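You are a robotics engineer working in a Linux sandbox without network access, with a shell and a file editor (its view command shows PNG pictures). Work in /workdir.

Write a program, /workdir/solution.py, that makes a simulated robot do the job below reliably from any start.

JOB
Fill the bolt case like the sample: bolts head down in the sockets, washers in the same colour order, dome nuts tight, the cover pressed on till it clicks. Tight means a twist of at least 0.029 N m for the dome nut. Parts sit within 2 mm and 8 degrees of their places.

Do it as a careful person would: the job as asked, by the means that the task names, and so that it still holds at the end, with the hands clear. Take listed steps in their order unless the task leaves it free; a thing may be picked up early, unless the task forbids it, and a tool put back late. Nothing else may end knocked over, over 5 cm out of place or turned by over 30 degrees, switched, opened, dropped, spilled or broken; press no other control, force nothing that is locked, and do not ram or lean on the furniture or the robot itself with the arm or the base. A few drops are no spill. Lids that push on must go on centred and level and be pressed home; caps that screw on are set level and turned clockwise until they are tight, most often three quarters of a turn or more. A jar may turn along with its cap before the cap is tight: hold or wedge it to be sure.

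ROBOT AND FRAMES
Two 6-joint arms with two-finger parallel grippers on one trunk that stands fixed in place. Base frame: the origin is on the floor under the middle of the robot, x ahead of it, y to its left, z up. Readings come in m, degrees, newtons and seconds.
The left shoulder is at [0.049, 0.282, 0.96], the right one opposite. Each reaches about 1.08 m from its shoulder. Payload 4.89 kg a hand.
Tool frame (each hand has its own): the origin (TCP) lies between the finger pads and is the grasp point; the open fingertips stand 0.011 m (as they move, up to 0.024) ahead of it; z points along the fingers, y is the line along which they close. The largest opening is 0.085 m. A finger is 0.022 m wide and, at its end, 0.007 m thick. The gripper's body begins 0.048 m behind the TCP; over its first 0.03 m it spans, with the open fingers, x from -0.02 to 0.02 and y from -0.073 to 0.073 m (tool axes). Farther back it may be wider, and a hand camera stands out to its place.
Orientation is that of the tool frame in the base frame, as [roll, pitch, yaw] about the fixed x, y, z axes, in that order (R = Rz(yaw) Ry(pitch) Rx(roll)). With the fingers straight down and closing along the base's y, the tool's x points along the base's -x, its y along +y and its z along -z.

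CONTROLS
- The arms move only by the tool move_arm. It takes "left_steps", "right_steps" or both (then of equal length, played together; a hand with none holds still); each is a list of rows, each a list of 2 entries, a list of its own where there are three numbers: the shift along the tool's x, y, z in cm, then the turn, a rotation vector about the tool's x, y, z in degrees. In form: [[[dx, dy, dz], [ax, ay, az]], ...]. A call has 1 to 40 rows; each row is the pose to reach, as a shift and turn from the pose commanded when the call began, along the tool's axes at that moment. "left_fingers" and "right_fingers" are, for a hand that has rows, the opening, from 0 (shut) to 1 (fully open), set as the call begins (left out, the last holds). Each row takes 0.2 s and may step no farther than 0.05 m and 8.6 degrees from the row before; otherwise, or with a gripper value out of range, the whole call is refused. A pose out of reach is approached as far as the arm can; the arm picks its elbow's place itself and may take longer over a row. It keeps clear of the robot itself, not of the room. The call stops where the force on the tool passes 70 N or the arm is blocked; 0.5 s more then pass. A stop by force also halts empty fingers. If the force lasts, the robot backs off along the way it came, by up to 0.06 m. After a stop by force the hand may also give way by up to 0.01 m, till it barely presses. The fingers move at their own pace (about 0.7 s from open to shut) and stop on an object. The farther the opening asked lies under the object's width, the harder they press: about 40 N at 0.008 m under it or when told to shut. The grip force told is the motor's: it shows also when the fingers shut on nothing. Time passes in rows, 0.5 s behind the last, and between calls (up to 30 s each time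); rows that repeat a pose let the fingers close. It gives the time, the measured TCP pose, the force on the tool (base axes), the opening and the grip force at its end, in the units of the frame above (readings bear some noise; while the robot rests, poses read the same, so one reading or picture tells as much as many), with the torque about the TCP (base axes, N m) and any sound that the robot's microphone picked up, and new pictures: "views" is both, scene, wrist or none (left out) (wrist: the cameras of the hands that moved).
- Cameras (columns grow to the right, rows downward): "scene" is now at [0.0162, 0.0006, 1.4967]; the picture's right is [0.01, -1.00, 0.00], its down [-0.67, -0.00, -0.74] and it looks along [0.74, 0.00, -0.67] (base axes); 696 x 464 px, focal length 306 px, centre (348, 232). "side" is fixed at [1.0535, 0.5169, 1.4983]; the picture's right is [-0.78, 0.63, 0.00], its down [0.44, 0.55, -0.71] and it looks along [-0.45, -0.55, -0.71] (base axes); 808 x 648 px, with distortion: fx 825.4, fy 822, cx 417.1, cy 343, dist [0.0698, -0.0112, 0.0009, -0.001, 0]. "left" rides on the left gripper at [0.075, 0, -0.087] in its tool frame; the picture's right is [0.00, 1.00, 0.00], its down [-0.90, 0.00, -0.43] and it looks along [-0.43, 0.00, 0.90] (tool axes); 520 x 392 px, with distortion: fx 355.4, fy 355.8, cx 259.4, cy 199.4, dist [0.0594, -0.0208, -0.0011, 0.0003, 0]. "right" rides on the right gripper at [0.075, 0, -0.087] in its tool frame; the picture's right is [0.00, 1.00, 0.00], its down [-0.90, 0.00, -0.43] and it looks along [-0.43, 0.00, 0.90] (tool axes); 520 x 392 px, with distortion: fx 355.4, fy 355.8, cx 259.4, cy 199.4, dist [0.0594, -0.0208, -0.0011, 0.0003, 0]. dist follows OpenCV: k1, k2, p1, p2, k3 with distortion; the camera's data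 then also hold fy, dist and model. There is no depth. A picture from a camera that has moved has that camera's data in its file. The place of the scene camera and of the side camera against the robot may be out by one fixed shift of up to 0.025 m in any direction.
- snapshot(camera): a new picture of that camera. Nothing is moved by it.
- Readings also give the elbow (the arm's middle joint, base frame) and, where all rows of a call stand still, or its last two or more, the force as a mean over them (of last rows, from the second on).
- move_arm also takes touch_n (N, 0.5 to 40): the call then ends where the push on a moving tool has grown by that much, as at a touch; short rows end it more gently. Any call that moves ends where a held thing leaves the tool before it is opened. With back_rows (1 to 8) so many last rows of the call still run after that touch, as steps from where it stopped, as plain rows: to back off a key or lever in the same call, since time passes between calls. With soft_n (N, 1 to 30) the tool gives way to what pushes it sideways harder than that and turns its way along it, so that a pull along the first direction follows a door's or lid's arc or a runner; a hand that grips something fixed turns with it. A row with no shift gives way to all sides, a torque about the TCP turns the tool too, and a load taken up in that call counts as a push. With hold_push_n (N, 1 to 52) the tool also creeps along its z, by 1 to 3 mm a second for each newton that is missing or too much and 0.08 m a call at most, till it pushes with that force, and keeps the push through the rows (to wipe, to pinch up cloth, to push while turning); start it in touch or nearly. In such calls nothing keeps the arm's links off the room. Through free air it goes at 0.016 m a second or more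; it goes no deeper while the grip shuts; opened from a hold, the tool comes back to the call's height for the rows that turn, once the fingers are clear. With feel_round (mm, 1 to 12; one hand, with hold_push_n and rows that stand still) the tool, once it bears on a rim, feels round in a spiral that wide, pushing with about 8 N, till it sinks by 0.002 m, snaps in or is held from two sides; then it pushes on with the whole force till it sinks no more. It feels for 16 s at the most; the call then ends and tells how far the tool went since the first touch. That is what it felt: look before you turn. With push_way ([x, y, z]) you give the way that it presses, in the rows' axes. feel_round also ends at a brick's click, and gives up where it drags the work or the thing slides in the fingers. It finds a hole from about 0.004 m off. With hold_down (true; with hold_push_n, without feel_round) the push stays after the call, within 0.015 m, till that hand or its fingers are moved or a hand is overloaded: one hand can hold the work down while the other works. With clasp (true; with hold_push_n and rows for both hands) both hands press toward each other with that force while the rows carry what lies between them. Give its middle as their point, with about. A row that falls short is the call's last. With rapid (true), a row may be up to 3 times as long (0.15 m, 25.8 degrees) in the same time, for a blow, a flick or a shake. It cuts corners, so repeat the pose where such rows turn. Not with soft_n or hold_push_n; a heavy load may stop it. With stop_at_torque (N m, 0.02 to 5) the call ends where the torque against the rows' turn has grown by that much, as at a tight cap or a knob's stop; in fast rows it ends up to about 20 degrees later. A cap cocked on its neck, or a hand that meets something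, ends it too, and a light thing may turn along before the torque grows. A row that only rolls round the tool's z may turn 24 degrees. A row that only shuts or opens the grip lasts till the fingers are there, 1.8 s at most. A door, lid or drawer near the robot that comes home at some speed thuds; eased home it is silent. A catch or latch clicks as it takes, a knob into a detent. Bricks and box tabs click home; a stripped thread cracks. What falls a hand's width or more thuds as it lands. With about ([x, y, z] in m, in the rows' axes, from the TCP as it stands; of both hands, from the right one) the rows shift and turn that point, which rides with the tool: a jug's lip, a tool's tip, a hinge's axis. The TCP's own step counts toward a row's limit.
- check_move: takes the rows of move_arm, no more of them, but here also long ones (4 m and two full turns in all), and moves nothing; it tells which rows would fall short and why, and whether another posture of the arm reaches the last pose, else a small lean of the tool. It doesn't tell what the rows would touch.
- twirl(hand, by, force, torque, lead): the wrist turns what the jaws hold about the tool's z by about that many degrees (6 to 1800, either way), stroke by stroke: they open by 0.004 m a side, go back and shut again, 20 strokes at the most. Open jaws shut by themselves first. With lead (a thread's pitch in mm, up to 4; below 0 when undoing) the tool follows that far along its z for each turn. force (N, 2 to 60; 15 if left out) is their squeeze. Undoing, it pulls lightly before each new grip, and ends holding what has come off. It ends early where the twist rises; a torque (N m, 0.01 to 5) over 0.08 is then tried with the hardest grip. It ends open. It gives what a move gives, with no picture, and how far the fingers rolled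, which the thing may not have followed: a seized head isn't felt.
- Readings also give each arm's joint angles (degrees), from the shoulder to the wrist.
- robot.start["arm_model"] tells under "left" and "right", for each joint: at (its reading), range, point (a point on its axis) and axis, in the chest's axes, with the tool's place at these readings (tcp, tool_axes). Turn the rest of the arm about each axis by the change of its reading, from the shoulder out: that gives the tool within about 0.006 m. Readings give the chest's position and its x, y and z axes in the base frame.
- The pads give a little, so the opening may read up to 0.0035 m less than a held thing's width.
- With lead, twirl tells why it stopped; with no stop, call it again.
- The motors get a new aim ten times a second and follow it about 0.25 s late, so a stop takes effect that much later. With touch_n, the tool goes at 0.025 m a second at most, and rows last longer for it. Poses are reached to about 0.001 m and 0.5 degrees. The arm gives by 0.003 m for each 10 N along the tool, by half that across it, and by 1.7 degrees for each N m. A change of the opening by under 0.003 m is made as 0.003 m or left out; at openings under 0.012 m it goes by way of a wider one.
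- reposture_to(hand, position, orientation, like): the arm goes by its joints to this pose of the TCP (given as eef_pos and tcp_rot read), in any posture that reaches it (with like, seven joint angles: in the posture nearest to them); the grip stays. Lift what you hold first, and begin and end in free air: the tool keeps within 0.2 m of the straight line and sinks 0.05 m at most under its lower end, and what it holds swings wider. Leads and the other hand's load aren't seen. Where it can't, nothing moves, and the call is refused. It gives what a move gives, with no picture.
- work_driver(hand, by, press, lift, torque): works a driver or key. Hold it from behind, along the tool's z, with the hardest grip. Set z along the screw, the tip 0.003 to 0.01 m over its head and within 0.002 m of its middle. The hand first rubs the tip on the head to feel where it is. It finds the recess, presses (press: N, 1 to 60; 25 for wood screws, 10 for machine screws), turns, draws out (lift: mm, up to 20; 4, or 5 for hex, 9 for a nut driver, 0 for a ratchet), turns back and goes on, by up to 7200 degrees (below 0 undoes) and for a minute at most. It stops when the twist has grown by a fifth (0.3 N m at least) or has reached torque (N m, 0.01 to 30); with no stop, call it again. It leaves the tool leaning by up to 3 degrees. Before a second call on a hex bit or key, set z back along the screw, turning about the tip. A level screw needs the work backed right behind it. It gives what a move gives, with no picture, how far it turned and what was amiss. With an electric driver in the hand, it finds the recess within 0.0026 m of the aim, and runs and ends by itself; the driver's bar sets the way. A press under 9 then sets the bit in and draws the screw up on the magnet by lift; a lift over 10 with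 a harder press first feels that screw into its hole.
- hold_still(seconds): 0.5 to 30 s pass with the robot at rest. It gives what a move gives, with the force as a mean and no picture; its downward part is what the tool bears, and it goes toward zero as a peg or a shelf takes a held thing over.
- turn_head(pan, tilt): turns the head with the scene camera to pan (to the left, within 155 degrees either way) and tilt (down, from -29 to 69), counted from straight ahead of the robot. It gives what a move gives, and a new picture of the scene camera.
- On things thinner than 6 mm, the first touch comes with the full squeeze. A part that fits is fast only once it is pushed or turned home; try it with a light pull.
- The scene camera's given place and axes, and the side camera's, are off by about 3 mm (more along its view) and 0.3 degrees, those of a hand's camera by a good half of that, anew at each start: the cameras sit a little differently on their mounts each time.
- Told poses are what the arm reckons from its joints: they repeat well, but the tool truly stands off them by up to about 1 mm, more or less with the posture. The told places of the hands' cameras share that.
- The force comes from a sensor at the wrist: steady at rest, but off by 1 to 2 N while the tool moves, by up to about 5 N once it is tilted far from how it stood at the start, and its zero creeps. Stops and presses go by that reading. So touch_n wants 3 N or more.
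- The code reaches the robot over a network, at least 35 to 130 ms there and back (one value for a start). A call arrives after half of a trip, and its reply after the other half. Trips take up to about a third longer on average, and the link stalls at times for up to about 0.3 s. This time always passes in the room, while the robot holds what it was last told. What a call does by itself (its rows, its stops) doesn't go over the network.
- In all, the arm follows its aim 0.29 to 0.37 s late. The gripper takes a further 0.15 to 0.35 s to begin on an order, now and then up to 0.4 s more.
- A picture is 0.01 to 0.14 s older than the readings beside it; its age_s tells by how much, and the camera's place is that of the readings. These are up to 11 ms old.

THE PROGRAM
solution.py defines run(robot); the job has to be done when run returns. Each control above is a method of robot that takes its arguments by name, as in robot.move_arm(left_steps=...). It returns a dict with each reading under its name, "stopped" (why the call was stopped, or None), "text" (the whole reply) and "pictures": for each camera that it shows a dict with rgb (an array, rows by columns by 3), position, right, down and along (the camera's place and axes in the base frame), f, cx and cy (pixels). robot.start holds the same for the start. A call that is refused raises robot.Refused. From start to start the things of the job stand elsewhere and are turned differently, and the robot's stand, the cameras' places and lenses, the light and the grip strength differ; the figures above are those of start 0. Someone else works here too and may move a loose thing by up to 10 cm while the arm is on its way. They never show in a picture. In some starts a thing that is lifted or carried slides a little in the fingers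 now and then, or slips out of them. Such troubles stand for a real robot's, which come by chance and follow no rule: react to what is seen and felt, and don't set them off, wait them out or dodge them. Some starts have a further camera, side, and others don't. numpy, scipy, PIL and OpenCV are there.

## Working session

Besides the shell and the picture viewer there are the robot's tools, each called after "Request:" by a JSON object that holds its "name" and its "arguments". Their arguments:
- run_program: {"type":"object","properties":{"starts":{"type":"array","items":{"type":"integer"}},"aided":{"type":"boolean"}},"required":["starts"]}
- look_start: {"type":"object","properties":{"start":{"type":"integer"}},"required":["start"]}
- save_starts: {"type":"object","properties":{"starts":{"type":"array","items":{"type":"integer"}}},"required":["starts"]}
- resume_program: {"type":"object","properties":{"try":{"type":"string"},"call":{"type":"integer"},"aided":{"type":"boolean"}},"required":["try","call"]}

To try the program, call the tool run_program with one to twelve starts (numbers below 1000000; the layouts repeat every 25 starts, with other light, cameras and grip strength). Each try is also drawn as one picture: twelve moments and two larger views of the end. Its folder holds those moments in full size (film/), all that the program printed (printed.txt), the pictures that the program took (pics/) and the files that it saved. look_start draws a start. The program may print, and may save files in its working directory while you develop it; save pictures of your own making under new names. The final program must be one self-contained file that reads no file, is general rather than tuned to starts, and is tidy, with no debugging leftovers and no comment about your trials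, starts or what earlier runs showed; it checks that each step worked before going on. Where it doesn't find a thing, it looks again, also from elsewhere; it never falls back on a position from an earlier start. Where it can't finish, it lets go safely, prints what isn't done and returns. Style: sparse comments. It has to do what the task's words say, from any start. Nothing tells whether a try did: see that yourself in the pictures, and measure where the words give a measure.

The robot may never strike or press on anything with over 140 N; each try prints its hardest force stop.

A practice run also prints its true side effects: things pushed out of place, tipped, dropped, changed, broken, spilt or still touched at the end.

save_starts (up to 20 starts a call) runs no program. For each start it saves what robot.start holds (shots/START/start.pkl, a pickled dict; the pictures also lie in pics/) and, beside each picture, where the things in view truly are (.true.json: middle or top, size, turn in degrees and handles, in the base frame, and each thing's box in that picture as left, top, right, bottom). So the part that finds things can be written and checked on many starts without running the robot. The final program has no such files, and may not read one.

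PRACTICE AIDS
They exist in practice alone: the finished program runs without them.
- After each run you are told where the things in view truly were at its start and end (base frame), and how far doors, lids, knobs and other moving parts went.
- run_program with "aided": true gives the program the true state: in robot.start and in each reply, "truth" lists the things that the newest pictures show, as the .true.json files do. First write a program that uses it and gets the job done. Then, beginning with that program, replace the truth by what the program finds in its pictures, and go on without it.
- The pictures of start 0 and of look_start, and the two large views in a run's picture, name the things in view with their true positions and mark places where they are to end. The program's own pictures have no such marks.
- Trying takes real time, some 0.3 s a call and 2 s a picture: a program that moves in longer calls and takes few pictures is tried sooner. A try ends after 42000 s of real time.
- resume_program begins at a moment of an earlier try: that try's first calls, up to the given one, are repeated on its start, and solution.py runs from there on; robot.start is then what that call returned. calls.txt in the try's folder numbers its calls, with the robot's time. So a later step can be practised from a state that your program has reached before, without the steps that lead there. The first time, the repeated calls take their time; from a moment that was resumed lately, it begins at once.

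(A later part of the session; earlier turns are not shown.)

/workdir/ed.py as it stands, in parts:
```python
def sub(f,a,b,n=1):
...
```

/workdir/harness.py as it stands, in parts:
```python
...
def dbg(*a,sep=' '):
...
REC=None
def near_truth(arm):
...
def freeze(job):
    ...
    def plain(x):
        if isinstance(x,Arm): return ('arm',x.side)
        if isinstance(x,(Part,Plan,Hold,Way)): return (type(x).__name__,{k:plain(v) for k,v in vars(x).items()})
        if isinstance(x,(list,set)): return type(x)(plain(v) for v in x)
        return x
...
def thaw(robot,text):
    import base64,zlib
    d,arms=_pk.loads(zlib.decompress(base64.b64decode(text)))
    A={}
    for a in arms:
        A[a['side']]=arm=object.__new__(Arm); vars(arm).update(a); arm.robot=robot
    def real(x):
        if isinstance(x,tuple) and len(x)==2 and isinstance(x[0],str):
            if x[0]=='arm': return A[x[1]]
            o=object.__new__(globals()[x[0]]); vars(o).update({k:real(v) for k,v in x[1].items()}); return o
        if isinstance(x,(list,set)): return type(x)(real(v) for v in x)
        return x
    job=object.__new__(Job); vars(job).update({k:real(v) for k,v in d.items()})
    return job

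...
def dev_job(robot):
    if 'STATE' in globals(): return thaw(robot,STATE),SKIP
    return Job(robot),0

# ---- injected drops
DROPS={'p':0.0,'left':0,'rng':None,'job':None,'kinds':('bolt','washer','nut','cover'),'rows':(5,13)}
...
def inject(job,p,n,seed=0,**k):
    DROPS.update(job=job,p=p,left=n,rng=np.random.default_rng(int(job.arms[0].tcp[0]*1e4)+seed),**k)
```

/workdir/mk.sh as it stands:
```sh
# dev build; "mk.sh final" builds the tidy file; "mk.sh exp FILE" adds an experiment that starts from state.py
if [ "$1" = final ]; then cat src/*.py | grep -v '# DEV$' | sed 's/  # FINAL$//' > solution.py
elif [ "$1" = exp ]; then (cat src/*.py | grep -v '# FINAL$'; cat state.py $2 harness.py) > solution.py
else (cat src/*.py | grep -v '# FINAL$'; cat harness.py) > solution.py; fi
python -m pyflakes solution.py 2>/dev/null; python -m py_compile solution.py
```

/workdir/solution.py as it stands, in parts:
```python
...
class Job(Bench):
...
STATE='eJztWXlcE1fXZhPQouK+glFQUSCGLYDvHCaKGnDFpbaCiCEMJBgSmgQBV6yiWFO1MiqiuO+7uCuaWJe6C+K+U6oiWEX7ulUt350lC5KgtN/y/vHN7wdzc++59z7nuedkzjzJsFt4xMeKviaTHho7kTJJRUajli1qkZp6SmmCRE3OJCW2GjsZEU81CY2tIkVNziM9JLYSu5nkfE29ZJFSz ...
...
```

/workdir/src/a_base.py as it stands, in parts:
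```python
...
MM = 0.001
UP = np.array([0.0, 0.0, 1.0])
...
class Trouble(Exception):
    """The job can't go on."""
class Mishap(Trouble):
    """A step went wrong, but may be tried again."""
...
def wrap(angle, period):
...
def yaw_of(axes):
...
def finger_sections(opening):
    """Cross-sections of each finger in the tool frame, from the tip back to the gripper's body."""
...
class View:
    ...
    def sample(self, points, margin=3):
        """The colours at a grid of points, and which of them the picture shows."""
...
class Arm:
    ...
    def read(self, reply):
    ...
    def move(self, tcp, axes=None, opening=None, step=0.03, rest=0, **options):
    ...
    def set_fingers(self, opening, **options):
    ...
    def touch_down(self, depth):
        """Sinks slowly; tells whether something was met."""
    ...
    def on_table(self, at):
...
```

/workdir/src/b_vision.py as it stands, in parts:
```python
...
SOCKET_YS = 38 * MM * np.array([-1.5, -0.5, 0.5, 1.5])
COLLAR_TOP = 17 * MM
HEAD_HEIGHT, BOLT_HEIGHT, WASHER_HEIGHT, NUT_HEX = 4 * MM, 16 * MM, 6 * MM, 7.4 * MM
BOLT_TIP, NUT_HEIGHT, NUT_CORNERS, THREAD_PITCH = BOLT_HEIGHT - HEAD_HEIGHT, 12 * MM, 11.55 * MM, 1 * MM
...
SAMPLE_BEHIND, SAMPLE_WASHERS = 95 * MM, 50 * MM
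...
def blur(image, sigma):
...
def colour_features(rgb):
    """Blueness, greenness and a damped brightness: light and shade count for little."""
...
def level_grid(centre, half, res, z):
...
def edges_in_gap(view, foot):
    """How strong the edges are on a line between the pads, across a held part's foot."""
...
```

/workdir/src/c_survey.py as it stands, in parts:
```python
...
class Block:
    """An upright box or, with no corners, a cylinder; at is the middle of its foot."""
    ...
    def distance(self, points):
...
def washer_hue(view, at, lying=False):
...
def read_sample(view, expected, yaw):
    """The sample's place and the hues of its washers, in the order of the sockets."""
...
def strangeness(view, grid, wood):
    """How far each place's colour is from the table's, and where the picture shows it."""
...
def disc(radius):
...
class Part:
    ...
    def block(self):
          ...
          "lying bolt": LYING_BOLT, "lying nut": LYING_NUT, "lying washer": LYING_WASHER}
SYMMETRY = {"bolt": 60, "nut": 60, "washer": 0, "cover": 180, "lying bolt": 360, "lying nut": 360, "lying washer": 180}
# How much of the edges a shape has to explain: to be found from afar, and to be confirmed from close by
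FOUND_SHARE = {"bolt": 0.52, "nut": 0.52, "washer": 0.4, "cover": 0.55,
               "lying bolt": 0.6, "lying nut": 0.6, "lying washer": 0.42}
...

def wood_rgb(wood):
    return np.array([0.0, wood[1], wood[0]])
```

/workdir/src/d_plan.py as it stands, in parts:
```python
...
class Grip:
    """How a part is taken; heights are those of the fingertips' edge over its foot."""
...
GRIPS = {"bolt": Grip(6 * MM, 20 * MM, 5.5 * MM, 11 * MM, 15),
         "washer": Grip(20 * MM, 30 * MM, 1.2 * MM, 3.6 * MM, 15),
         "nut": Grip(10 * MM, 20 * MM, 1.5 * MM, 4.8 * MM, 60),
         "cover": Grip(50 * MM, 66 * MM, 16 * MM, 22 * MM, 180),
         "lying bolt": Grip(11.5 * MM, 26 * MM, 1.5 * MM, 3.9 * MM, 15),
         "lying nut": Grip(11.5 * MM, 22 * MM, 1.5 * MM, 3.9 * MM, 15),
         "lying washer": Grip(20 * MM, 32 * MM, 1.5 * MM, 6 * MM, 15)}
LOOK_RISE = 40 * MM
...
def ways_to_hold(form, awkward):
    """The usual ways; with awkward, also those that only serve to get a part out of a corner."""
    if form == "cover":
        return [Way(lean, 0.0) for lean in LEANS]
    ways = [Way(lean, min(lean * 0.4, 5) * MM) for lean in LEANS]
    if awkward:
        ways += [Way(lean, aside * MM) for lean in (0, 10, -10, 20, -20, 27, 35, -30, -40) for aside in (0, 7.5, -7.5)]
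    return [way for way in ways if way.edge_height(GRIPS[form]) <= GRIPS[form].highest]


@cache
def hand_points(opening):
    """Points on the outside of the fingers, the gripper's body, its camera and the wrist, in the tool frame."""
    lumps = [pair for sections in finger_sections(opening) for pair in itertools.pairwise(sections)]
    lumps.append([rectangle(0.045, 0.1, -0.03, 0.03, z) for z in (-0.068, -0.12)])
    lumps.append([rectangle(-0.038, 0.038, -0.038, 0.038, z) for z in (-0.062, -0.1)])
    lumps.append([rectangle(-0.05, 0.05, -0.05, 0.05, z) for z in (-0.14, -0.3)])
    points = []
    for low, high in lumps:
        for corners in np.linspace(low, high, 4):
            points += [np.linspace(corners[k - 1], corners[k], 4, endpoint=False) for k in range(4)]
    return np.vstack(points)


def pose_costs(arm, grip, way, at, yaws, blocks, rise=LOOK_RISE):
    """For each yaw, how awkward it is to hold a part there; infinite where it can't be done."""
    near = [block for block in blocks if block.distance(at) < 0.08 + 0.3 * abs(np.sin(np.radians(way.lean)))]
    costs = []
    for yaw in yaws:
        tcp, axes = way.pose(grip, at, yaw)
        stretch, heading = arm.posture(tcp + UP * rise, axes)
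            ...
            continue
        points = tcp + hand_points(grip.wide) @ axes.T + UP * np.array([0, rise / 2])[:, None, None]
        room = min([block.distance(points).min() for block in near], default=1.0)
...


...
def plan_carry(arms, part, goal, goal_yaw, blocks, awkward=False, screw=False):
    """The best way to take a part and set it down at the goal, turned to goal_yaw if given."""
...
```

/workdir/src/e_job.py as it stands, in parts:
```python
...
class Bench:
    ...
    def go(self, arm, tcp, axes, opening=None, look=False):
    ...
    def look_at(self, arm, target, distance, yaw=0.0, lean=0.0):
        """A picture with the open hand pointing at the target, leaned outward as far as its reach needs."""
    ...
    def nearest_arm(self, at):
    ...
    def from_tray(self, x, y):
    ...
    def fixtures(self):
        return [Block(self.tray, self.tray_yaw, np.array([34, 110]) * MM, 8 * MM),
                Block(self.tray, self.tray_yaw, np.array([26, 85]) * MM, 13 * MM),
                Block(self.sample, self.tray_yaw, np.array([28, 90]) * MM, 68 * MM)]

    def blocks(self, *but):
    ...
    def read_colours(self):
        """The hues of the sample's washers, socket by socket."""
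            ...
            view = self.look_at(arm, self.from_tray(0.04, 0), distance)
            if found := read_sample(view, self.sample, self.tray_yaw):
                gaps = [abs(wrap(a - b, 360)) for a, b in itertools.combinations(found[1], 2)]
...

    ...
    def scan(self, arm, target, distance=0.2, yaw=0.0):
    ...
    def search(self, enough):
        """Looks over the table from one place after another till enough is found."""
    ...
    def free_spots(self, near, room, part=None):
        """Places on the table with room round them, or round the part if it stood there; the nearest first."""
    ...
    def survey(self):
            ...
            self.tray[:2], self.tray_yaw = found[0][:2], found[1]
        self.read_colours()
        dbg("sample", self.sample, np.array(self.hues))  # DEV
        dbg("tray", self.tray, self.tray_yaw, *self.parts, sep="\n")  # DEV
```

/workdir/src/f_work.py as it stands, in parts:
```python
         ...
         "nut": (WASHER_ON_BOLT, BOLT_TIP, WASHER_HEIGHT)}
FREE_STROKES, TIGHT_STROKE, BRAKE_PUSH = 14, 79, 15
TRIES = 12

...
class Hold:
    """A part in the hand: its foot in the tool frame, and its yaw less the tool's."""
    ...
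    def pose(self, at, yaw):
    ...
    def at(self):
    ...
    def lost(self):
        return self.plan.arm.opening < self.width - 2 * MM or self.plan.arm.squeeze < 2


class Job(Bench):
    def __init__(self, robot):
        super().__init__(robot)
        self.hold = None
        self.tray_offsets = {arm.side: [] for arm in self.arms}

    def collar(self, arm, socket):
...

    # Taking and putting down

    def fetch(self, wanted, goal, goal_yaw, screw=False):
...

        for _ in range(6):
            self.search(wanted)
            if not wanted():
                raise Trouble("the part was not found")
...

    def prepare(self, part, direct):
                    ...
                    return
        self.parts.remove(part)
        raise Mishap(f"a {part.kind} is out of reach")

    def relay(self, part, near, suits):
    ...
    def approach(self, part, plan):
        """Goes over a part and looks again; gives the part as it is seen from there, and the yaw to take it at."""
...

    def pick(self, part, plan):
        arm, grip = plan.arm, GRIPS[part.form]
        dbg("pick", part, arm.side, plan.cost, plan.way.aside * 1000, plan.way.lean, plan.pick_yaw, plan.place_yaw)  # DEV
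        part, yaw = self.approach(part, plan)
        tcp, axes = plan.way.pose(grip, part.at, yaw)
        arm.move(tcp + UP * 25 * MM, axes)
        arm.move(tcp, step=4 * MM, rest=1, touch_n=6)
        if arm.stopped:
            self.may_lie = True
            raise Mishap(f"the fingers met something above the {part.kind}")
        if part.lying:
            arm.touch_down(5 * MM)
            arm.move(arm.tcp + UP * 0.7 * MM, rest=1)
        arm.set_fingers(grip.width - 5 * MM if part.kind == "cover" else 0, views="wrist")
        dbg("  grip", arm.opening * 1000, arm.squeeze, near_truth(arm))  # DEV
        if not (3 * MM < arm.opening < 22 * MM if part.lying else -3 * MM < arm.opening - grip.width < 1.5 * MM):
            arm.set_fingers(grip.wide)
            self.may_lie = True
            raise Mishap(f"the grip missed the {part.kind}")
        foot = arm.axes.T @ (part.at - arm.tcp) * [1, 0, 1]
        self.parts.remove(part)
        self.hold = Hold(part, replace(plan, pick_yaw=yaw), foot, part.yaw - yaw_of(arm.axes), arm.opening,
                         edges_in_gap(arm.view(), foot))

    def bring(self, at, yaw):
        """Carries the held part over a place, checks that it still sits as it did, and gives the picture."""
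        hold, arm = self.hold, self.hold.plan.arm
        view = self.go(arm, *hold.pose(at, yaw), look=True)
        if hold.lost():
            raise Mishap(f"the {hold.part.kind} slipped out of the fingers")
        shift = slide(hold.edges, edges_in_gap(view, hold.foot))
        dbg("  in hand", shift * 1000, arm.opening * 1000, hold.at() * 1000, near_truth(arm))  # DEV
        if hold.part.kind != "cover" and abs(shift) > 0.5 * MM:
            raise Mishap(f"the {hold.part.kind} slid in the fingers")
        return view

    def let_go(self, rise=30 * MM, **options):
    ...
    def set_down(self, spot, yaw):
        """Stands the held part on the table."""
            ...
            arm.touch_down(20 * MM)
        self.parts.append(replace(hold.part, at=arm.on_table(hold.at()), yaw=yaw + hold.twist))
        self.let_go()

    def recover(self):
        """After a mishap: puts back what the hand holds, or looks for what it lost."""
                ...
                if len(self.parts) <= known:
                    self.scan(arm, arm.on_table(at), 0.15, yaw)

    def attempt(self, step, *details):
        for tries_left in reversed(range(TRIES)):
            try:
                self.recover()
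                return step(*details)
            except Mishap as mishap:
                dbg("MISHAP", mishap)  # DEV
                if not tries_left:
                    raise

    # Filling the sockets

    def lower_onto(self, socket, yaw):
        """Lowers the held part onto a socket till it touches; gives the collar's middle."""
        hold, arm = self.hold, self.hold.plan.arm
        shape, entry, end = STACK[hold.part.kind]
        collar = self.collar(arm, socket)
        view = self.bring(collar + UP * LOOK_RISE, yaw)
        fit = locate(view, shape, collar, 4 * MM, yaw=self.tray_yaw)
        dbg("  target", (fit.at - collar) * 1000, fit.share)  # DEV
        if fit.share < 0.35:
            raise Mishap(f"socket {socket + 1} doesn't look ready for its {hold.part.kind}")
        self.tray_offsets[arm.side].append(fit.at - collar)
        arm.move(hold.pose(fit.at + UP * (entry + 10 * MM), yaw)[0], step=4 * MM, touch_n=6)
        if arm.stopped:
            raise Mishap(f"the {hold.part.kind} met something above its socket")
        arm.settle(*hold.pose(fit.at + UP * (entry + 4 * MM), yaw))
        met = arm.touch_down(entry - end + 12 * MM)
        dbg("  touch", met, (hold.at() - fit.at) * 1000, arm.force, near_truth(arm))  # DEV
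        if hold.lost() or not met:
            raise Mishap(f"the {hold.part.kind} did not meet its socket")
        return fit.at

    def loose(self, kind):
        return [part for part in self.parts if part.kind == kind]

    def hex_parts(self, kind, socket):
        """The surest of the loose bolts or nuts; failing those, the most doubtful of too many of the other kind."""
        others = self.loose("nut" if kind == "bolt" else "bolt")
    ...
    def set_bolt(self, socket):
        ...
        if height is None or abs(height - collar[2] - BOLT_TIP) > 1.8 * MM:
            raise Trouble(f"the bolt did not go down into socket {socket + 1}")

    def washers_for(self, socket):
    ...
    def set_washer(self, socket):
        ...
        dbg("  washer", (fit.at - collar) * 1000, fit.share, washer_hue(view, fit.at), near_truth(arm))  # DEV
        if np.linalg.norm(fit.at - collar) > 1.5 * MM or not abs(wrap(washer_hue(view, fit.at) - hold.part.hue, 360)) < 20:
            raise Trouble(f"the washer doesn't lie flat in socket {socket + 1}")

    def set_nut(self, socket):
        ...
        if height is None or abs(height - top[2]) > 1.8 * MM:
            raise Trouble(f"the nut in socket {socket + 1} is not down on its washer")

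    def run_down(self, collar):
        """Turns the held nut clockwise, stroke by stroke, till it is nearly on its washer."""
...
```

View /workdir/v/a.png

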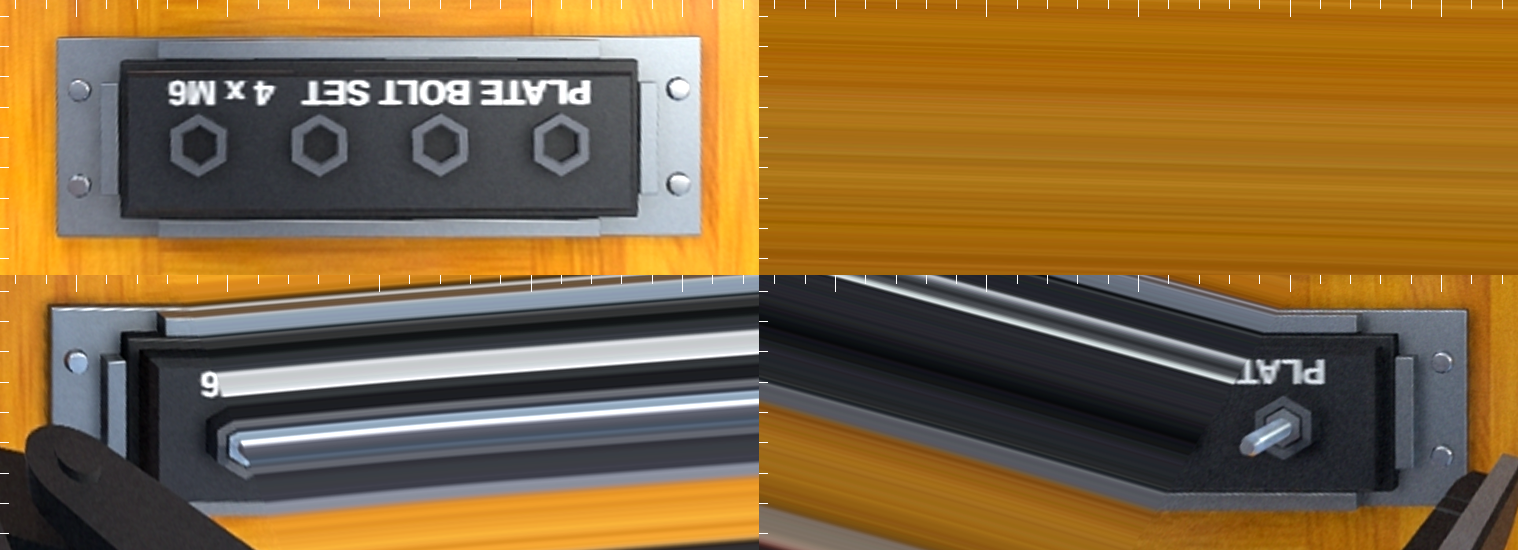

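```bash
cd /workdir; python - <<'E'
from ed import sub
# --- vision
sub('c','''def wood_rgb(wood):''','''def find_stray(before, after, grid, wood, watched, gap):
    """The middle and yaw of the largest thing that is new in the watched part of the grid, or None."""
    res = grid[1, 0, 0] - grid[0, 0, 0]
    (old, seen), (new, _) = before.sample(grid, 10), after.sample(grid)
    change = blur(colour_features(new) - colour_features(old), 1)
    change = np.linalg.norm(change - np.median(change[seen], axis=0), axis=-1)
    fresh = (change > 0.08) & seen & watched & (strangeness(after, grid, wood)[0] > 0.2)
    fresh = cv2.morphologyEx(fresh.astype(np.uint8), cv2.MORPH_OPEN, np.ones((2, 2), np.uint8))
    labels = cv2.connectedComponents(cv2.dilate(fresh, disc(gap / res)))[1] * fresh
    areas = np.bincount(labels.ravel(), minlength=2)[1:] * res**2
    dbg("   stray areas", np.sort(areas)[::-1][:4] * 1e6)  # DEV
    if areas.max() < (4.5 * MM) ** 2:
        return None
    middle, sides, angle = cv2.minAreaRect((grid[labels == areas.argmax() + 1][:, :2] / MM).astype(np.float32))
    return np.append(np.array(middle) * MM, grid[0, 0, 2]), angle + (90 if sides[0] > sides[1] else 0)


def wood_rgb(wood):''')
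sub('c','''SYMMETRY = {"bolt": 60, "nut": 60, "washer": 0, "cover": 180, "lying bolt": 360, "lying nut": 360, "lying washer": 180}
''','''SYMMETRY = {"bolt": 60, "nut": 60, "washer": 0, "cover": 180,
            "lying bolt": 360, "lying nut": 360, "lying washer": 180, "lying cover": 180}
''')
# --- plan
sub('d','''         "lying washer": Grip(20 * MM, 32 * MM, 1.5 * MM, 6 * MM, 15)}''','''         "lying washer": Grip(20 * MM, 32 * MM, 1.5 * MM, 3.9 * MM, 15),
         "lying cover": Grip(50 * MM, 80 * MM, 24 * MM, 30 * MM, 180)}''')
sub('d','''    if form == "cover":''','''    if "cover" in form:''')
sub('d','''def hand_points(opening):
    """Points on the outside of the fingers, the gripper's body, its camera and the wrist, in the tool frame."""
    lumps = [pair for sections in finger_sections(opening) for pair in itertools.pairwise(sections)]
''','''def hand_points(grip):
    """Points on the fingers, open and shut, the gripper's body, its camera and the wrist, in the tool frame."""
    lumps = [pair for sections in finger_sections(grip.wide) for pair in itertools.pairwise(sections)]
    lumps += [sections[:2] for sections in finger_sections(grip.width - 2 * MM)]
''')
sub('d','hand_points(grip.wide)','hand_points(grip)')
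# --- bench
sub('e','''        return [Block(self.tray, self.tray_yaw, np.array([34, 110]) * MM, 8 * MM),
                Block(self.tray, self.tray_yaw, np.array([26, 85]) * MM, 13 * MM),
                Block(self.sample, self.tray_yaw, np.array([28, 90]) * MM, 68 * MM)]
''','''        """The nest's plate, its rails, the tray and the sample."""
        boxes = [(self.tray, 34, 108, 4.5), (self.tray, 33, 92, 7), (self.tray, 24, 83, 13), (self.sample, 28, 90, 68)]
        return [Block(at, self.tray_yaw, np.array([x, y]) * MM, height * MM) for at, x, y, height in boxes]
''')
sub('e','''        self.read_colours()
        dbg("sample"''','''        self.tray[2] = np.mean([arm.table for arm in self.arms])
        self.read_colours()
        dbg("sample"''')
sub('e','''read_sample(view, self.sample, self.tray_yaw)''','''read_sample(view, arm.on_table(self.from_tray(SAMPLE_BEHIND, 0)), self.tray_yaw)''')
# --- work
sub('f','''        self.hold = None
        self.tray_offsets = {arm.side: [] for arm in self.arms}
''','''        self.hold = self.astray = self.case_before = None
        self.tray_offsets = {arm.side: [] for arm in self.arms}
        self.filled = [1] * len(SOCKET_YS)
''')
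sub('f','''    # Taking and putting down
''','''    def stacks(self):
        return [Block(self.from_tray(0, y), 0.0, np.zeros(2), COLLAR_TOP + height, radius)
                for y, count in zip(SOCKET_YS, self.filled) for radius, height in LAYERS[:count]]

    def view_case(self):
        return self.look_at(self.nearest_arm(self.tray), self.from_tray(0.015, 0), 0.16)

    # Taking and putting down
''')
sub('f','''FREE_STROKES, TIGHT''','''# The radius and the height over the collar of what a socket is filled with, from the collar itself on
LAYERS = [(10 * MM, 0.0), (3 * MM, BOLT_TIP), (10 * MM, WASHER_HEIGHT), (6 * MM, WASHER_HEIGHT + NUT_HEIGHT)]
FREE_STROKES, TIGHT''')
sub('f','''        for _ in range(6):
            self.search(wanted)
''','''        self.case_before = self.case_before or self.view_case()
        for _ in range(6):
            self.search(wanted)
''')
sub('f','''        self.parts.remove(part)
        raise Mishap(f"a {part.kind} is out of reach")
''','''        self.parts.remove(part)
        self.rescue(part, lambda _: part.at[:2], 5 * MM)
''')
s=open('src/f_work.py').read()
a=s.index('    def pick(self'); b=s.index('    def bring(self')
s=s[:a]+'''    def pick(self, part, plan):
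        dbg("pick", part, plan.arm.side, plan.cost, plan.way.aside * 1000, plan.way.lean, plan.pick_yaw, plan.place_yaw)  # DEV
        part, yaw = self.approach(part, plan)
        self.grasp(part, replace(plan, pick_yaw=yaw))
        self.parts.remove(part)

    def grasp(self, part, plan, deeper=5 * MM):
        """Comes down on a part and shuts the fingers; beside one that lies, they first feel for the ground."""
        arm, grip = plan.arm, GRIPS[part.form]
        tcp, axes = plan.way.pose(grip, part.at, plan.pick_yaw)
        arm.move(tcp + UP * 25 * MM, axes)
        arm.move(tcp + UP * 6 * MM * part.lying, step=4 * MM, rest=1, touch_n=6)
        if arm.stopped:
            self.may_lie = True
            raise Mishap(f"the fingers met something above the {part.kind}")
        if part.lying and arm.touch_down(6 * MM + deeper):
            arm.move(arm.tcp + UP * 0.7 * MM, rest=1)
        arm.set_fingers(grip.width - 5 * MM if part.kind == "cover" else 0, views="wrist")
        dbg("  grip", arm.opening * 1000, arm.squeeze, (arm.tcp - tcp) * 1000, near_truth(arm))  # DEV
        least, most = (3 * MM, grip.wide - 4 * MM) if part.lying else (grip.width - 3 * MM, grip.width + 1.5 * MM)
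        if not least < arm.opening < most or arm.squeeze < LEAST_SQUEEZE:
            arm.set_fingers(grip.wide)
            self.may_lie = True
            raise Mishap(f"the grip missed the {part.kind}")
        foot = arm.axes.T @ (part.at - arm.tcp) * [1, 0, 1]
        self.hold = Hold(part, plan, foot, part.yaw - yaw_of(arm.axes), arm.opening, edges_in_gap(arm.view(), foot))
        self.astray = part

'''+s[b:]
open('src/f_work.py','w').write(s)
sub('f','self.plan.arm.squeeze < 2','self.plan.arm.squeeze < LEAST_SQUEEZE')
sub('f','TRIES = 12','LEAST_SQUEEZE, TRIES = 2, 12')
sub('f','''        self.parts.append(replace(hold.part, at=arm.on_table(hold.at()), yaw=yaw + hold.twist))
        self.let_go()
''','''        if hold.lost():
            raise Mishap(f"the {hold.part.kind} slipped out of the fingers")
        self.parts.append(replace(hold.part, at=arm.on_table(hold.at()), yaw=yaw + hold.twist))
        self.astray = None
        self.let_go()
''')
sub('f','''                    self.scan(arm, arm.on_table(at), 0.15, yaw)

    def attempt(self, step, *details):
        for tries_left in reversed(range(TRIES)):
            try:
                self.recover()
                return step(*details)
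''','''                    self.scan(arm, arm.on_table(at), 0.15, yaw)
        if self.astray and not (self.astray.kind == "cover" and self.loose("cover")):
            self.clear_case(self.astray)
        self.astray = None

    def clear_case(self, part):
        """Compares the case with how it looked before this step, and takes the part off if it has got there."""
        arm, view, cover = self.nearest_arm(self.tray), self.view_case(), part.kind == "cover"
        grid = level_grid(self.tray, (0.1, 0.18), 0.7 * MM, arm.table + COLLAR_TOP)
        watched = self.fixtures()[0].distance(grid * [1, 1, 0]) < (0.1 if cover else 0.02)
        for other in self.parts:
            watched &= other.block().distance(grid * [1, 1, 0]) > 8 * MM
        if found := find_stray(self.case_before, view, grid, arm.wood, watched, (12 if cover else 2) * MM):
            self.may_lie = True
            self.rescue(replace(part, yaw=found[1]), partial(view.cast, found[0]), COLLAR_TOP + BOLT_TIP + MM)

    def rescue(self, part, place_at, highest):
        """Moves a part, however it lies, to a free place; the fingers go as low as the things round it allow."""
        blocks = self.blocks() + self.stacks()
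        yaw = part.yaw if part.kind == "cover" else None
        for lift in sorted({0.0} | {block.height + 0.5 * MM for block in blocks if block.height < highest}):
            z = self.tray[2] + lift
            part = replace(part, at=np.append(place_at(z + 4 * MM), z), lying=True)
            if not plan_carry(self.arms, part, part.at, None, blocks, awkward=True):
                continue
            for spot in self.free_spots(self.from_tray(-0.12, 0), 0.03, part)[:300:15]:
                if plan := plan_carry(self.arms, part, spot, yaw, blocks, awkward=True):
                    arm, grip = plan.arm, GRIPS[part.form]
                    dbg("rescue", part, lift * 1000, arm.side, plan.cost, plan.way.aside * 1000, plan.way.lean, plan.pick_yaw, plan.place_yaw)  # DEV
                    part.at = arm.on_table(part.at) + UP * lift
                    self.go(arm, *plan.way.pose(grip, part.at + UP * LOOK_RISE, plan.pick_yaw), grip.wide)
                    self.grasp(part, plan, deeper=1 * MM)
                    part.at, part.lying = spot, False
                    self.set_down(spot, plan.place_yaw)
                    self.parts.pop()
                    return self.scan(arm, spot, 0.15)
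        raise Mishap(f"a {part.kind} lies where the fingers can't take it")

    def attempt(self, step):
        self.astray = self.case_before = None
        for tries_left in reversed(range(TRIES)):
            try:
                self.recover()
                return step()
''')
sub('f','''            raise Trouble(f"the bolt did not go down into socket {socket + 1}")
''','''            raise Mishap(f"the bolt did not go down into socket {socket + 1}")
        self.filled[socket] += 1
''')
sub('f','''        if np.linalg.norm(fit.at - collar) > 1.5 * MM or not abs(wrap(washer_hue(view, fit.at) - hold.part.hue, 360)) < 20:
            raise Trouble(f"the washer doesn't lie flat in socket {socket + 1}")
''','''        same_colour = abs(wrap(washer_hue(view, fit.at) - hold.part.hue, 360)) < 20
        if np.linalg.norm(fit.at - collar) > 1.5 * MM or not same_colour:
            raise Mishap(f"the washer doesn't lie flat in socket {socket + 1}")
        self.filled[socket] += 1
''')
sub('f','''is not down on its washer")
''','''is not down on its washer")
        self.filled[socket] += 1
''')
sub('f','''        try:
            self.recover()
        except Trouble:
            if self.hold:
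                self.let_go()
''','''        self.astray = None
        with suppress(Trouble):
            self.recover()
        if self.hold:
            self.let_go()
''')
E
cat > exp6.py <<'E'

_Job=Job
def dev_job2(robot):
    job=_Job(robot); inject(job,0.45,8,seed=1,rows=(6,13)); return job,0
def run_exp(robot):
    global dev_job
    dev_job=dev_job2
    _plain_run(robot)
_plain_run=run
E
sh mk.sh exp exp6.py; grep -n "grip " runs/02[67]*/debug.txt | grep -E 'grip 4[0-9]' | cut -c1-90
```

```text
runs/026_start10/debug.txt:310:[457]   grip 48.6 15.5
runs/026_start14/debug.txt:342:[469]   grip 48.4 16.5
runs/026_start18/debug.txt:353:[425]   grip 49.2 8.4
runs/026_start18/debug.txt:372:[444]   grip 49.2 8.2
runs/026_start2/debug.txt:336:[445]   grip 48.5 18.8
runs/026_start22/debug.txt:334:[432]   grip 49.1 7.3
runs/026_start22/debug.txt:351:[445]   grip 49.1 7
runs/026_start6/debug.txt:317:[470]   grip 48.8 12.3
runs/026_start6/debug.txt:328:[491]   grip 48.8 12.3
runs/026_start7/debug.txt:439:[441]   grip 48.8 12
runs/026_start8/debug.txt:320:[428]   grip 49 13
runs/026_start9/debug.txt:308:[423]   grip 49.3 11.9
runs/026_start9/debug.txt:325:[436]   grip 49.3 12.2
runs/026_start9/debug.txt:342:[449]   grip 49.3 11.9
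runs/026_start9/debug.txt:356:[462]   grip 49.3 11.8
runs/027_start20/debug.txt:301:[406]   grip 48.4 14.2 cove(812,73,817 y-97 t0)
runs/027_start9/debug.txt:275:[398]   grip 49.3 12.6 cove(701,74,817 y71 t0)
```

Request:
{"name": "run_program", "arguments": {"starts": [0,3,7,18], "aided": true}}

```text
start 0: the program crashed; ended at 159 s after 46 calls; force stops 0; side effects: none; picture: runs/029_start0/film.png
truly, at the start (base frame, m): short plate bolt middle [0.772, 0.265, 0.808], turned 87.0 degrees; blue trim washer middle [0.706, 0.177, 0.803], turned 92.0 degrees; short plate bolt middle [0.742, -0.201, 0.808], turned 65.0 degrees; red trim washer middle [0.768, 0.203, 0.803], turned 68.0 degrees; short plate bolt middle [0.817, 0.252, 0.808], turned -137.0 degrees; purple trim washer middle [0.736, 0.255, 0.803], turned -92.0 degrees; short plate bolt middle [0.705, 0.217, 0.808], turned 70.0 degrees; green trim washer middle [0.811, 0.146, 0.803], turned 136.0 degrees; dome nut middle [0.778, -0.147, 0.806], turned -98.0 degrees; dome nut middle [0.867, -0.206, 0.806], turned 45.0 degrees; dome nut middle [0.912, -0.23, 0.806], turned 61.0 degrees; dome nut middle [0.782, -0.201, 0.806], turned 43.0 degrees; clear case cover middle [0.716, 0.051, 0.817], turned -86.0 degrees; bolt case tray middle [0.8, -0.005, 0.81], turned -90.0 degrees; finished sample middle [0.895, -0.005, 0.834], turned -90.0 degrees
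truly, at the end (base frame, m): short plate bolt middle [0.772, 0.265, 0.808], turned 87.0 degrees; blue trim washer middle [0.706, 0.177, 0.803], turned 92.0 degrees; short plate bolt middle [0.739, -0.144, 0.808], turned 71.0 degrees; red trim washer middle [0.768, 0.203, 0.803], turned 68.0 degrees; short plate bolt middle [0.8, -0.062, 0.821], turned -151.0 degrees; purple trim washer middle [0.736, 0.255, 0.803], turned -92.0 degrees; short plate bolt middle [0.705, 0.217, 0.808], turned 70.0 degrees; green trim washer middle [0.811, 0.146, 0.803], turned 136.0 degrees; dome nut middle [0.778, -0.147, 0.806], turned -98.0 degrees; dome nut middle [0.867, -0.206, 0.806], turned 45.0 degrees; dome nut middle [0.912, -0.23, 0.806], turned 61.0 degrees; dome nut middle [0.782, -0.201, 0.806], turned 43.0 degrees; clear case cover middle [0.716, 0.051, 0.817], turned -86.0 degrees; bolt case tray middle [0.8, -0.005, 0.81], turned -90.0 degrees; finished sample middle [0.895, -0.005, 0.834], turned -90.0 degrees; packing slip middle [0.985, -0.045, 0.8], turned -87.0 degrees
truly, parts that move: parcel scale tare button slides from 0 (shut) to 2 (open) mm: -0 at the start, -0 to -0 on the way, -0 at the end
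Traceback (most recent call last):
  File "solution.py", line 1622, in run
    try: _run(r)
         ~~~~^^^
  File "solution.py", line 1586, in run_exp
    _plain_run(robot)
    ~~~~~~~~~~^^^^^^^
  File "solution.py", line 1571, in run
    step_mark(job, steps)  # DEV
    ~~~~~~~~~^^^^^^^^^^^^
  File "solution.py", line 1660, in step_mark
    STATES[REC.n]=(15-len(steps),base64.b64encode(zlib.compress(freeze(job))).decode())
                                                                ~~~~~~^^^^^
  File "solution.py", line 1638, in freeze
    return _pk.dumps(({k:plain(v) for k,v in vars(job).items()},
           ~~~~~~~~~^^^^^^^^^^^^^^^^^^^^^^^^^^^^^^^^^^^^^^^^^^^^
_pickle.PicklingError: Can't pickle <class '<run_path>.View'>: import of module '<run_path>' failed

start 3: the program crashed; ended at 145 s after 44 calls; force stops 0; side effects: sets bolt3 is still touched; picture: runs/029_start3/film.png
truly, at the start (base frame, m): short plate bolt middle [0.869, 0.39, 0.808], turned -93.0 degrees; blue trim washer middle [0.884, 0.345, 0.803], turned 110.0 degrees; short plate bolt middle [0.967, 0.234, 0.808], turned 139.0 degrees; red trim washer middle [0.819, 0.27, 0.803], turned 166.0 degrees; short plate bolt middle [0.839, -0.093, 0.808], turned -77.0 degrees; purple trim washer middle [0.73, 0.321, 0.803], turned -97.0 degrees; short plate bolt middle [0.856, 0.262, 0.808], turned 110.0 degrees; green trim washer middle [0.962, -0.045, 0.803], turned -93.0 degrees; dome nut middle [0.798, -0.066, 0.806], turned -76.0 degrees; dome nut middle [0.774, -0.096, 0.806], turned -50.0 degrees; dome nut middle [0.973, -0.088, 0.806], turned -86.0 degrees; dome nut middle [0.837, -0.13, 0.806], turned -127.0 degrees; clear case cover middle [0.754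, 0.1, 0.817], turned -97.0 degrees
truly, at the end (base frame, m): short plate bolt middle [0.869, 0.39, 0.808], turned -93.0 degrees; blue trim washer middle [0.884, 0.345, 0.803], turned 110.0 degrees; short plate bolt middle [0.967, 0.234, 0.808], turned 139.0 degrees; red trim washer middle [0.819, 0.27, 0.803], turned 166.0 degrees; short plate bolt middle [0.839, -0.093, 0.808], turned -77.0 degrees; purple trim washer middle [0.73, 0.321, 0.803], turned -97.0 degrees; short plate bolt middle [0.85, 0.038, 0.821], turned 89.0 degrees; green trim washer middle [0.962, -0.045, 0.803], turned -93.0 degrees; dome nut middle [0.798, -0.066, 0.806], turned -76.0 degrees; dome nut middle [0.774, -0.096, 0.806], turned -50.0 degrees; dome nut middle [0.973, -0.088, 0.806], turned -86.0 degrees; dome nut middle [0.837, -0.13, 0.806], turned -127.0 degrees; clear case cover middle [0.754, 0.1, 0.817], turned -97.0 degrees; bolt case tray middle [0.85, 0.095, 0.81], turned -90.0 degrees; finished sample middle [0.945, 0.095, 0.834], turned -90.0 degrees; packing slip middle [1.035, 0.055, 0.8], turned -87.0 degrees
truly, parts that move: parcel scale tare button slides from 0 (shut) to 2 (open) mm: -0 at the start, -0 to -0 on the way, -0 at the end
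Traceback (most recent call last):
  File "solution.py", line 1622, in run
    try: _run(r)
         ~~~~^^^
  File "solution.py", line 1586, in run_exp
    _plain_run(robot)
    ~~~~~~~~~~^^^^^^^
  File "solution.py", line 1571, in run
    step_mark(job, steps)  # DEV
    ~~~~~~~~~^^^^^^^^^^^^
  File "solution.py", line 1660, in step_mark
    STATES[REC.n]=(15-len(steps),base64.b64encode(zlib.compress(freeze(job))).decode())
                                                                ~~~~~~^^^^^
  File "solution.py", line 1638, in freeze
    return _pk.dumps(({k:plain(v) for k,v in vars(job).items()},
           ~~~~~~~~~^^^^^^^^^^^^^^^^^^^^^^^^^^^^^^^^^^^^^^^^^^^^
_pickle.PicklingError: Can't pickle <class '<run_path>.View'>: import of module '<run_path>' failed

start 7: the program crashed; ended at 267 s after 64 calls; force stops 0; side effects: none; picture: runs/029_start7/film.png
truly, at the start (base frame, m): short plate bolt middle [0.83, -0.159, 0.808], turned 138.0 degrees; blue trim washer middle [0.718, 0.144, 0.803], turned -161.0 degrees; short plate bolt middle [0.734, 0.279, 0.808], turned -97.0 degrees; red trim washer middle [0.9, 0.183, 0.803], turned 20.0 degrees; short plate bolt middle [0.875, 0.112, 0.808], turned 148.0 degrees; purple trim washer middle [0.716, 0.057, 0.803], turned 126.0 degrees; short plate bolt middle [0.778, 0.16, 0.808], turned -94.0 degrees; green trim washer middle [0.836, 0.304, 0.803], turned 140.0 degrees; dome nut middle [0.79, -0.209, 0.806], turned -23.0 degrees; dome nut middle [0.754, -0.198, 0.806], turned -16.0 degrees; dome nut middle [0.886, -0.244, 0.806], turned 18.0 degrees; dome nut middle [0.754, -0.152, 0.806], turned -172.0 degrees; clear case cover middle [0.699, -0.064, 0.817], turned -94.0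 degrees; bolt case tray middle [0.8, -0.005, 0.81], turned -90.0 degrees; finished sample middle [0.895, -0.005, 0.834], turned -90.0 degrees
truly, at the end (base frame, m): short plate bolt middle [0.799, -0.173, 0.804], turned 163.0 degrees; blue trim washer middle [0.718, 0.144, 0.803], turned -161.0 degrees; short plate bolt middle [0.734, 0.279, 0.808], turned -97.0 degrees; red trim washer middle [0.9, 0.183, 0.803], turned 20.0 degrees; short plate bolt middle [0.875, 0.112, 0.808], turned 148.0 degrees; purple trim washer middle [0.716, 0.057, 0.803], turned 126.0 degrees; short plate bolt middle [0.8, -0.062, 0.821], turned -90.0 degrees; green trim washer middle [0.836, 0.304, 0.803], turned 140.0 degrees; dome nut middle [0.79, -0.209, 0.806], turned -23.0 degrees; dome nut middle [0.754, -0.198, 0.806], turned -16.0 degrees; dome nut middle [0.886, -0.244, 0.806], turned 18.0 degrees; dome nut middle [0.754, -0.152, 0.806], turned -172.0 degrees; clear case cover middle [0.699, -0.064, 0.817], turned -94.0 degrees; bolt case tray middle [0.8, -0.005, 0.81], turned -90.0 degrees; finished sample middle [0.895, -0.005, 0.834], turned -90.0 degrees; packing slip middle [0.985, -0.045, 0.8], turned -87.0 degrees
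truly, parts that move: parcel scale tare button slides from 0 (shut) to 2 (open) mm: -0 at the start, -0 to -0 on the way, -0 at the end
Traceback (most recent call last):
  File "solution.py", line 1622, in run
    try: _run(r)
         ~~~~^^^
  File "solution.py", line 1586, in run_exp
    _plain_run(robot)
    ~~~~~~~~~~^^^^^^^
  File "solution.py", line 1571, in run
    step_mark(job, steps)  # DEV
    ~~~~~~~~~^^^^^^^^^^^^
  File "solution.py", line 1660, in step_mark
    STATES[REC.n]=(15-len(steps),base64.b64encode(zlib.compress(freeze(job))).decode())
                                                                ~~~~~~^^^^^
  File "solution.py", line 1638, in freeze
    return _pk.dumps(({k:plain(v) for k,v in vars(job).items()},
           ~~~~~~~~~^^^^^^^^^^^^^^^^^^^^^^^^^^^^^^^^^^^^^^^^^^^^
_pickle.PicklingError: Can't pickle <class '<run_path>.View'>: import of module '<run_path>' failed

start 18: the program crashed; ended at 158 s after 51 calls; force stops 0; side effects: sets bolt1 is still touched; picture: runs/029_start18/film.png
truly, at the start (base frame, m): short plate bolt middle [0.926, 0.059, 0.808], turned 179.0 degrees; blue trim washer middle [0.907, 0.096, 0.803], turned 92.0 degrees; short plate bolt middle [0.775, -0.187, 0.808], turned -85.0 degrees; red trim washer middle [0.868, 0.204, 0.803], turned 137.0 degrees; short plate bolt middle [0.953, -0.245, 0.808], turned -141.0 degrees; purple trim washer middle [0.938, 0.157, 0.803], turned -84.0 degrees; short plate bolt middle [0.871, 0.167, 0.808], turned 40.0 degrees; green trim washer middle [0.894, 0.057, 0.803], turned -167.0 degrees; dome nut middle [0.808, -0.197, 0.806], turned 123.0 degrees; dome nut middle [0.836, -0.159, 0.806], turned -22.0 degrees; dome nut middle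 [0.824, -0.231, 0.806], turned -106.0 degrees; dome nut middle [0.885, -0.244, 0.806], turned 98.0 degrees; clear case cover middle [0.82, -0.029, 0.817], turned 87.0 degrees
truly, at the end (base frame, m): short plate bolt middle [0.926, 0.059, 0.808], turned 179.0 degrees; blue trim washer middle [0.907, 0.096, 0.803], turned 92.0 degrees; short plate bolt middle [0.9, -0.162, 0.821], turned -90.0 degrees; red trim washer middle [0.868, 0.204, 0.803], turned 137.0 degrees; short plate bolt middle [0.953, -0.245, 0.808], turned -141.0 degrees; purple trim washer middle [0.938, 0.157, 0.803], turned -84.0 degrees; short plate bolt middle [0.871, 0.167, 0.808], turned 40.0 degrees; green trim washer middle [0.894, 0.057, 0.803], turned -167.0 degrees; dome nut middle [0.808, -0.197, 0.806], turned 123.0 degrees; dome nut middle [0.836, -0.159, 0.806], turned -22.0 degrees; dome nut middle [0.824, -0.231, 0.806], turned -106.0 degrees; dome nut middle [0.885, -0.244, 0.806], turned 98.0 degrees; clear case cover middle [0.82, -0.029, 0.817], turned 87.0 degrees; bolt case tray middle [0.9, -0.105, 0.81], turned -90.0 degrees; finished sample middle [0.995, -0.105, 0.834], turned -90.0 degrees; packing slip middle [1.085, -0.145, 0.8], turned -87.0 degrees
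truly, parts that move: parcel scale tare button slides from 0 (shut) to 2 (open) mm: -0 at the start, -0 to -0 on the way, -0 at the end
Traceback (most recent call last):
  File "solution.py", line 1622, in run
    try: _run(r)
         ~~~~^^^
  File "solution.py", line 1586, in run_exp
    _plain_run(robot)
    ~~~~~~~~~~^^^^^^^
  File "solution.py", line 1571, in run
    step_mark(job, steps)  # DEV
    ~~~~~~~~~^^^^^^^^^^^^
  File "solution.py", line 1660, in step_mark
    STATES[REC.n]=(15-len(steps),base64.b64encode(zlib.compress(freeze(job))).decode())
                                                                ~~~~~~^^^^^
  File "solution.py", line 1638, in freeze
    return _pk.dumps(({k:plain(v) for k,v in vars(job).items()},
           ~~~~~~~~~^^^^^^^^^^^^^^^^^^^^^^^^^^^^^^^^^^^^^^^^^^^^
_pickle.PicklingError: Can't pickle <class '<run_path>.View'>: import of module '<run_path>' failed
```

```bash
cd /workdir; ls runs/029_start7/pics | tail -6; grep -hE 'INJECTED|MISHAP|STOPPED|relay|stray|rescue|pick|grip|look |==|sample' runs/029_start7/debug.txt | cut -c1-170; python - <<'E'
s=open('harness.py').read()
s=s.replace("        if isinstance(x,Arm): return ('arm',x.side)\n","        if isinstance(x,Arm): return ('arm',x.side)\n        if isinstance(x,View): return None\n")
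s=s.replace('''    if REC:
        import base64,zlib
''','''    if DROPS['job']: DROPS['rng']=np.random.default_rng([DROPS['seed'],len(steps),int(abs(job.tray[1])*1e5) if len(steps)<15 else 0]); DROPS['left']=DROPS['n']
    if REC:
        import base64,zlib
''')
s=s.replace("DROPS.update(job=job,p=p,left=n,","DROPS.update(job=job,p=p,left=n,n=n,seed=seed,")
s=s.replace('''    if 'STATE' in globals(): return thaw(robot,STATE),SKIP
    return Job(robot),0
''','''    job,skip=(thaw(robot,STATE),SKIP) if 'STATE' in globals() else (Job(robot),0)
    if 'INJECT' in globals(): inject(job,**INJECT)
    return job,skip
''')
open('harness.py','w').write(s)
s=open('mk.sh').read()
s=s.replace('else (cat','''elif [ "$1" = with ]; then (cat src/*.py | grep -v '# FINAL$'; cat $2 harness.py) > solution.py
else (cat''')
open('mk.sh','w').write(s)
open('inj.py','w').write("\nINJECT=dict(p=0.6,n=1,seed=1,rows=(6,13))\n")
E
sh mk.sh with inj.py; grep -c '^STATE=' solution.py
```

```text
077_left.json
077_left.png
081_left.json
081_left.png
082_left.json
082_left.png
[0] == look over the table 0
[40] sample [ 0.8932 -0.0049  0.7996] [ 158.2 -109.1  -12.4 -135.1]
[40] == bolt 1 194.6
[41] pick bolt [ 828.9 -157.1  799.6] yaw 28 sh 0.90 hue 0 b 1.09 right 0.3681 0 0 13.34 15.31
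[42]   look bolt [ 829.6 -158.9  799.6] yaw 19 sh 0.82 hue 0 b 0.37
[45]   grip 5.6 22.6 [ 0.2876  0.1516 -0.4094] bolt(830,-159,808 y139 t0)
[48] INJECTED DROP bolt row 8 of 11 at [ -0.4 -57.1  56.9]
[48] MISHAP the right arm injected drop
[50]    stray areas [3.9]
[50] pick bolt [778.7 160.  799.5] yaw 35 sh 0.88 hue 0 b 0.91 left 0.7552 0 0 -10.38 -14.69
[52]   look bolt [778.1 159.9 799.5] yaw 27 sh 0.74 hue 0 b 0.31
[55]   grip 5.6 22.3 [ 0.2514 -0.3372 -0.0093] bolt(778,160,808 y-93 t0)
[64] == bolt 2 267.2
_pickle.PicklingError: Can't pickle <class '<run_path>.View'>: import of module '<run_path>' failed
0
```

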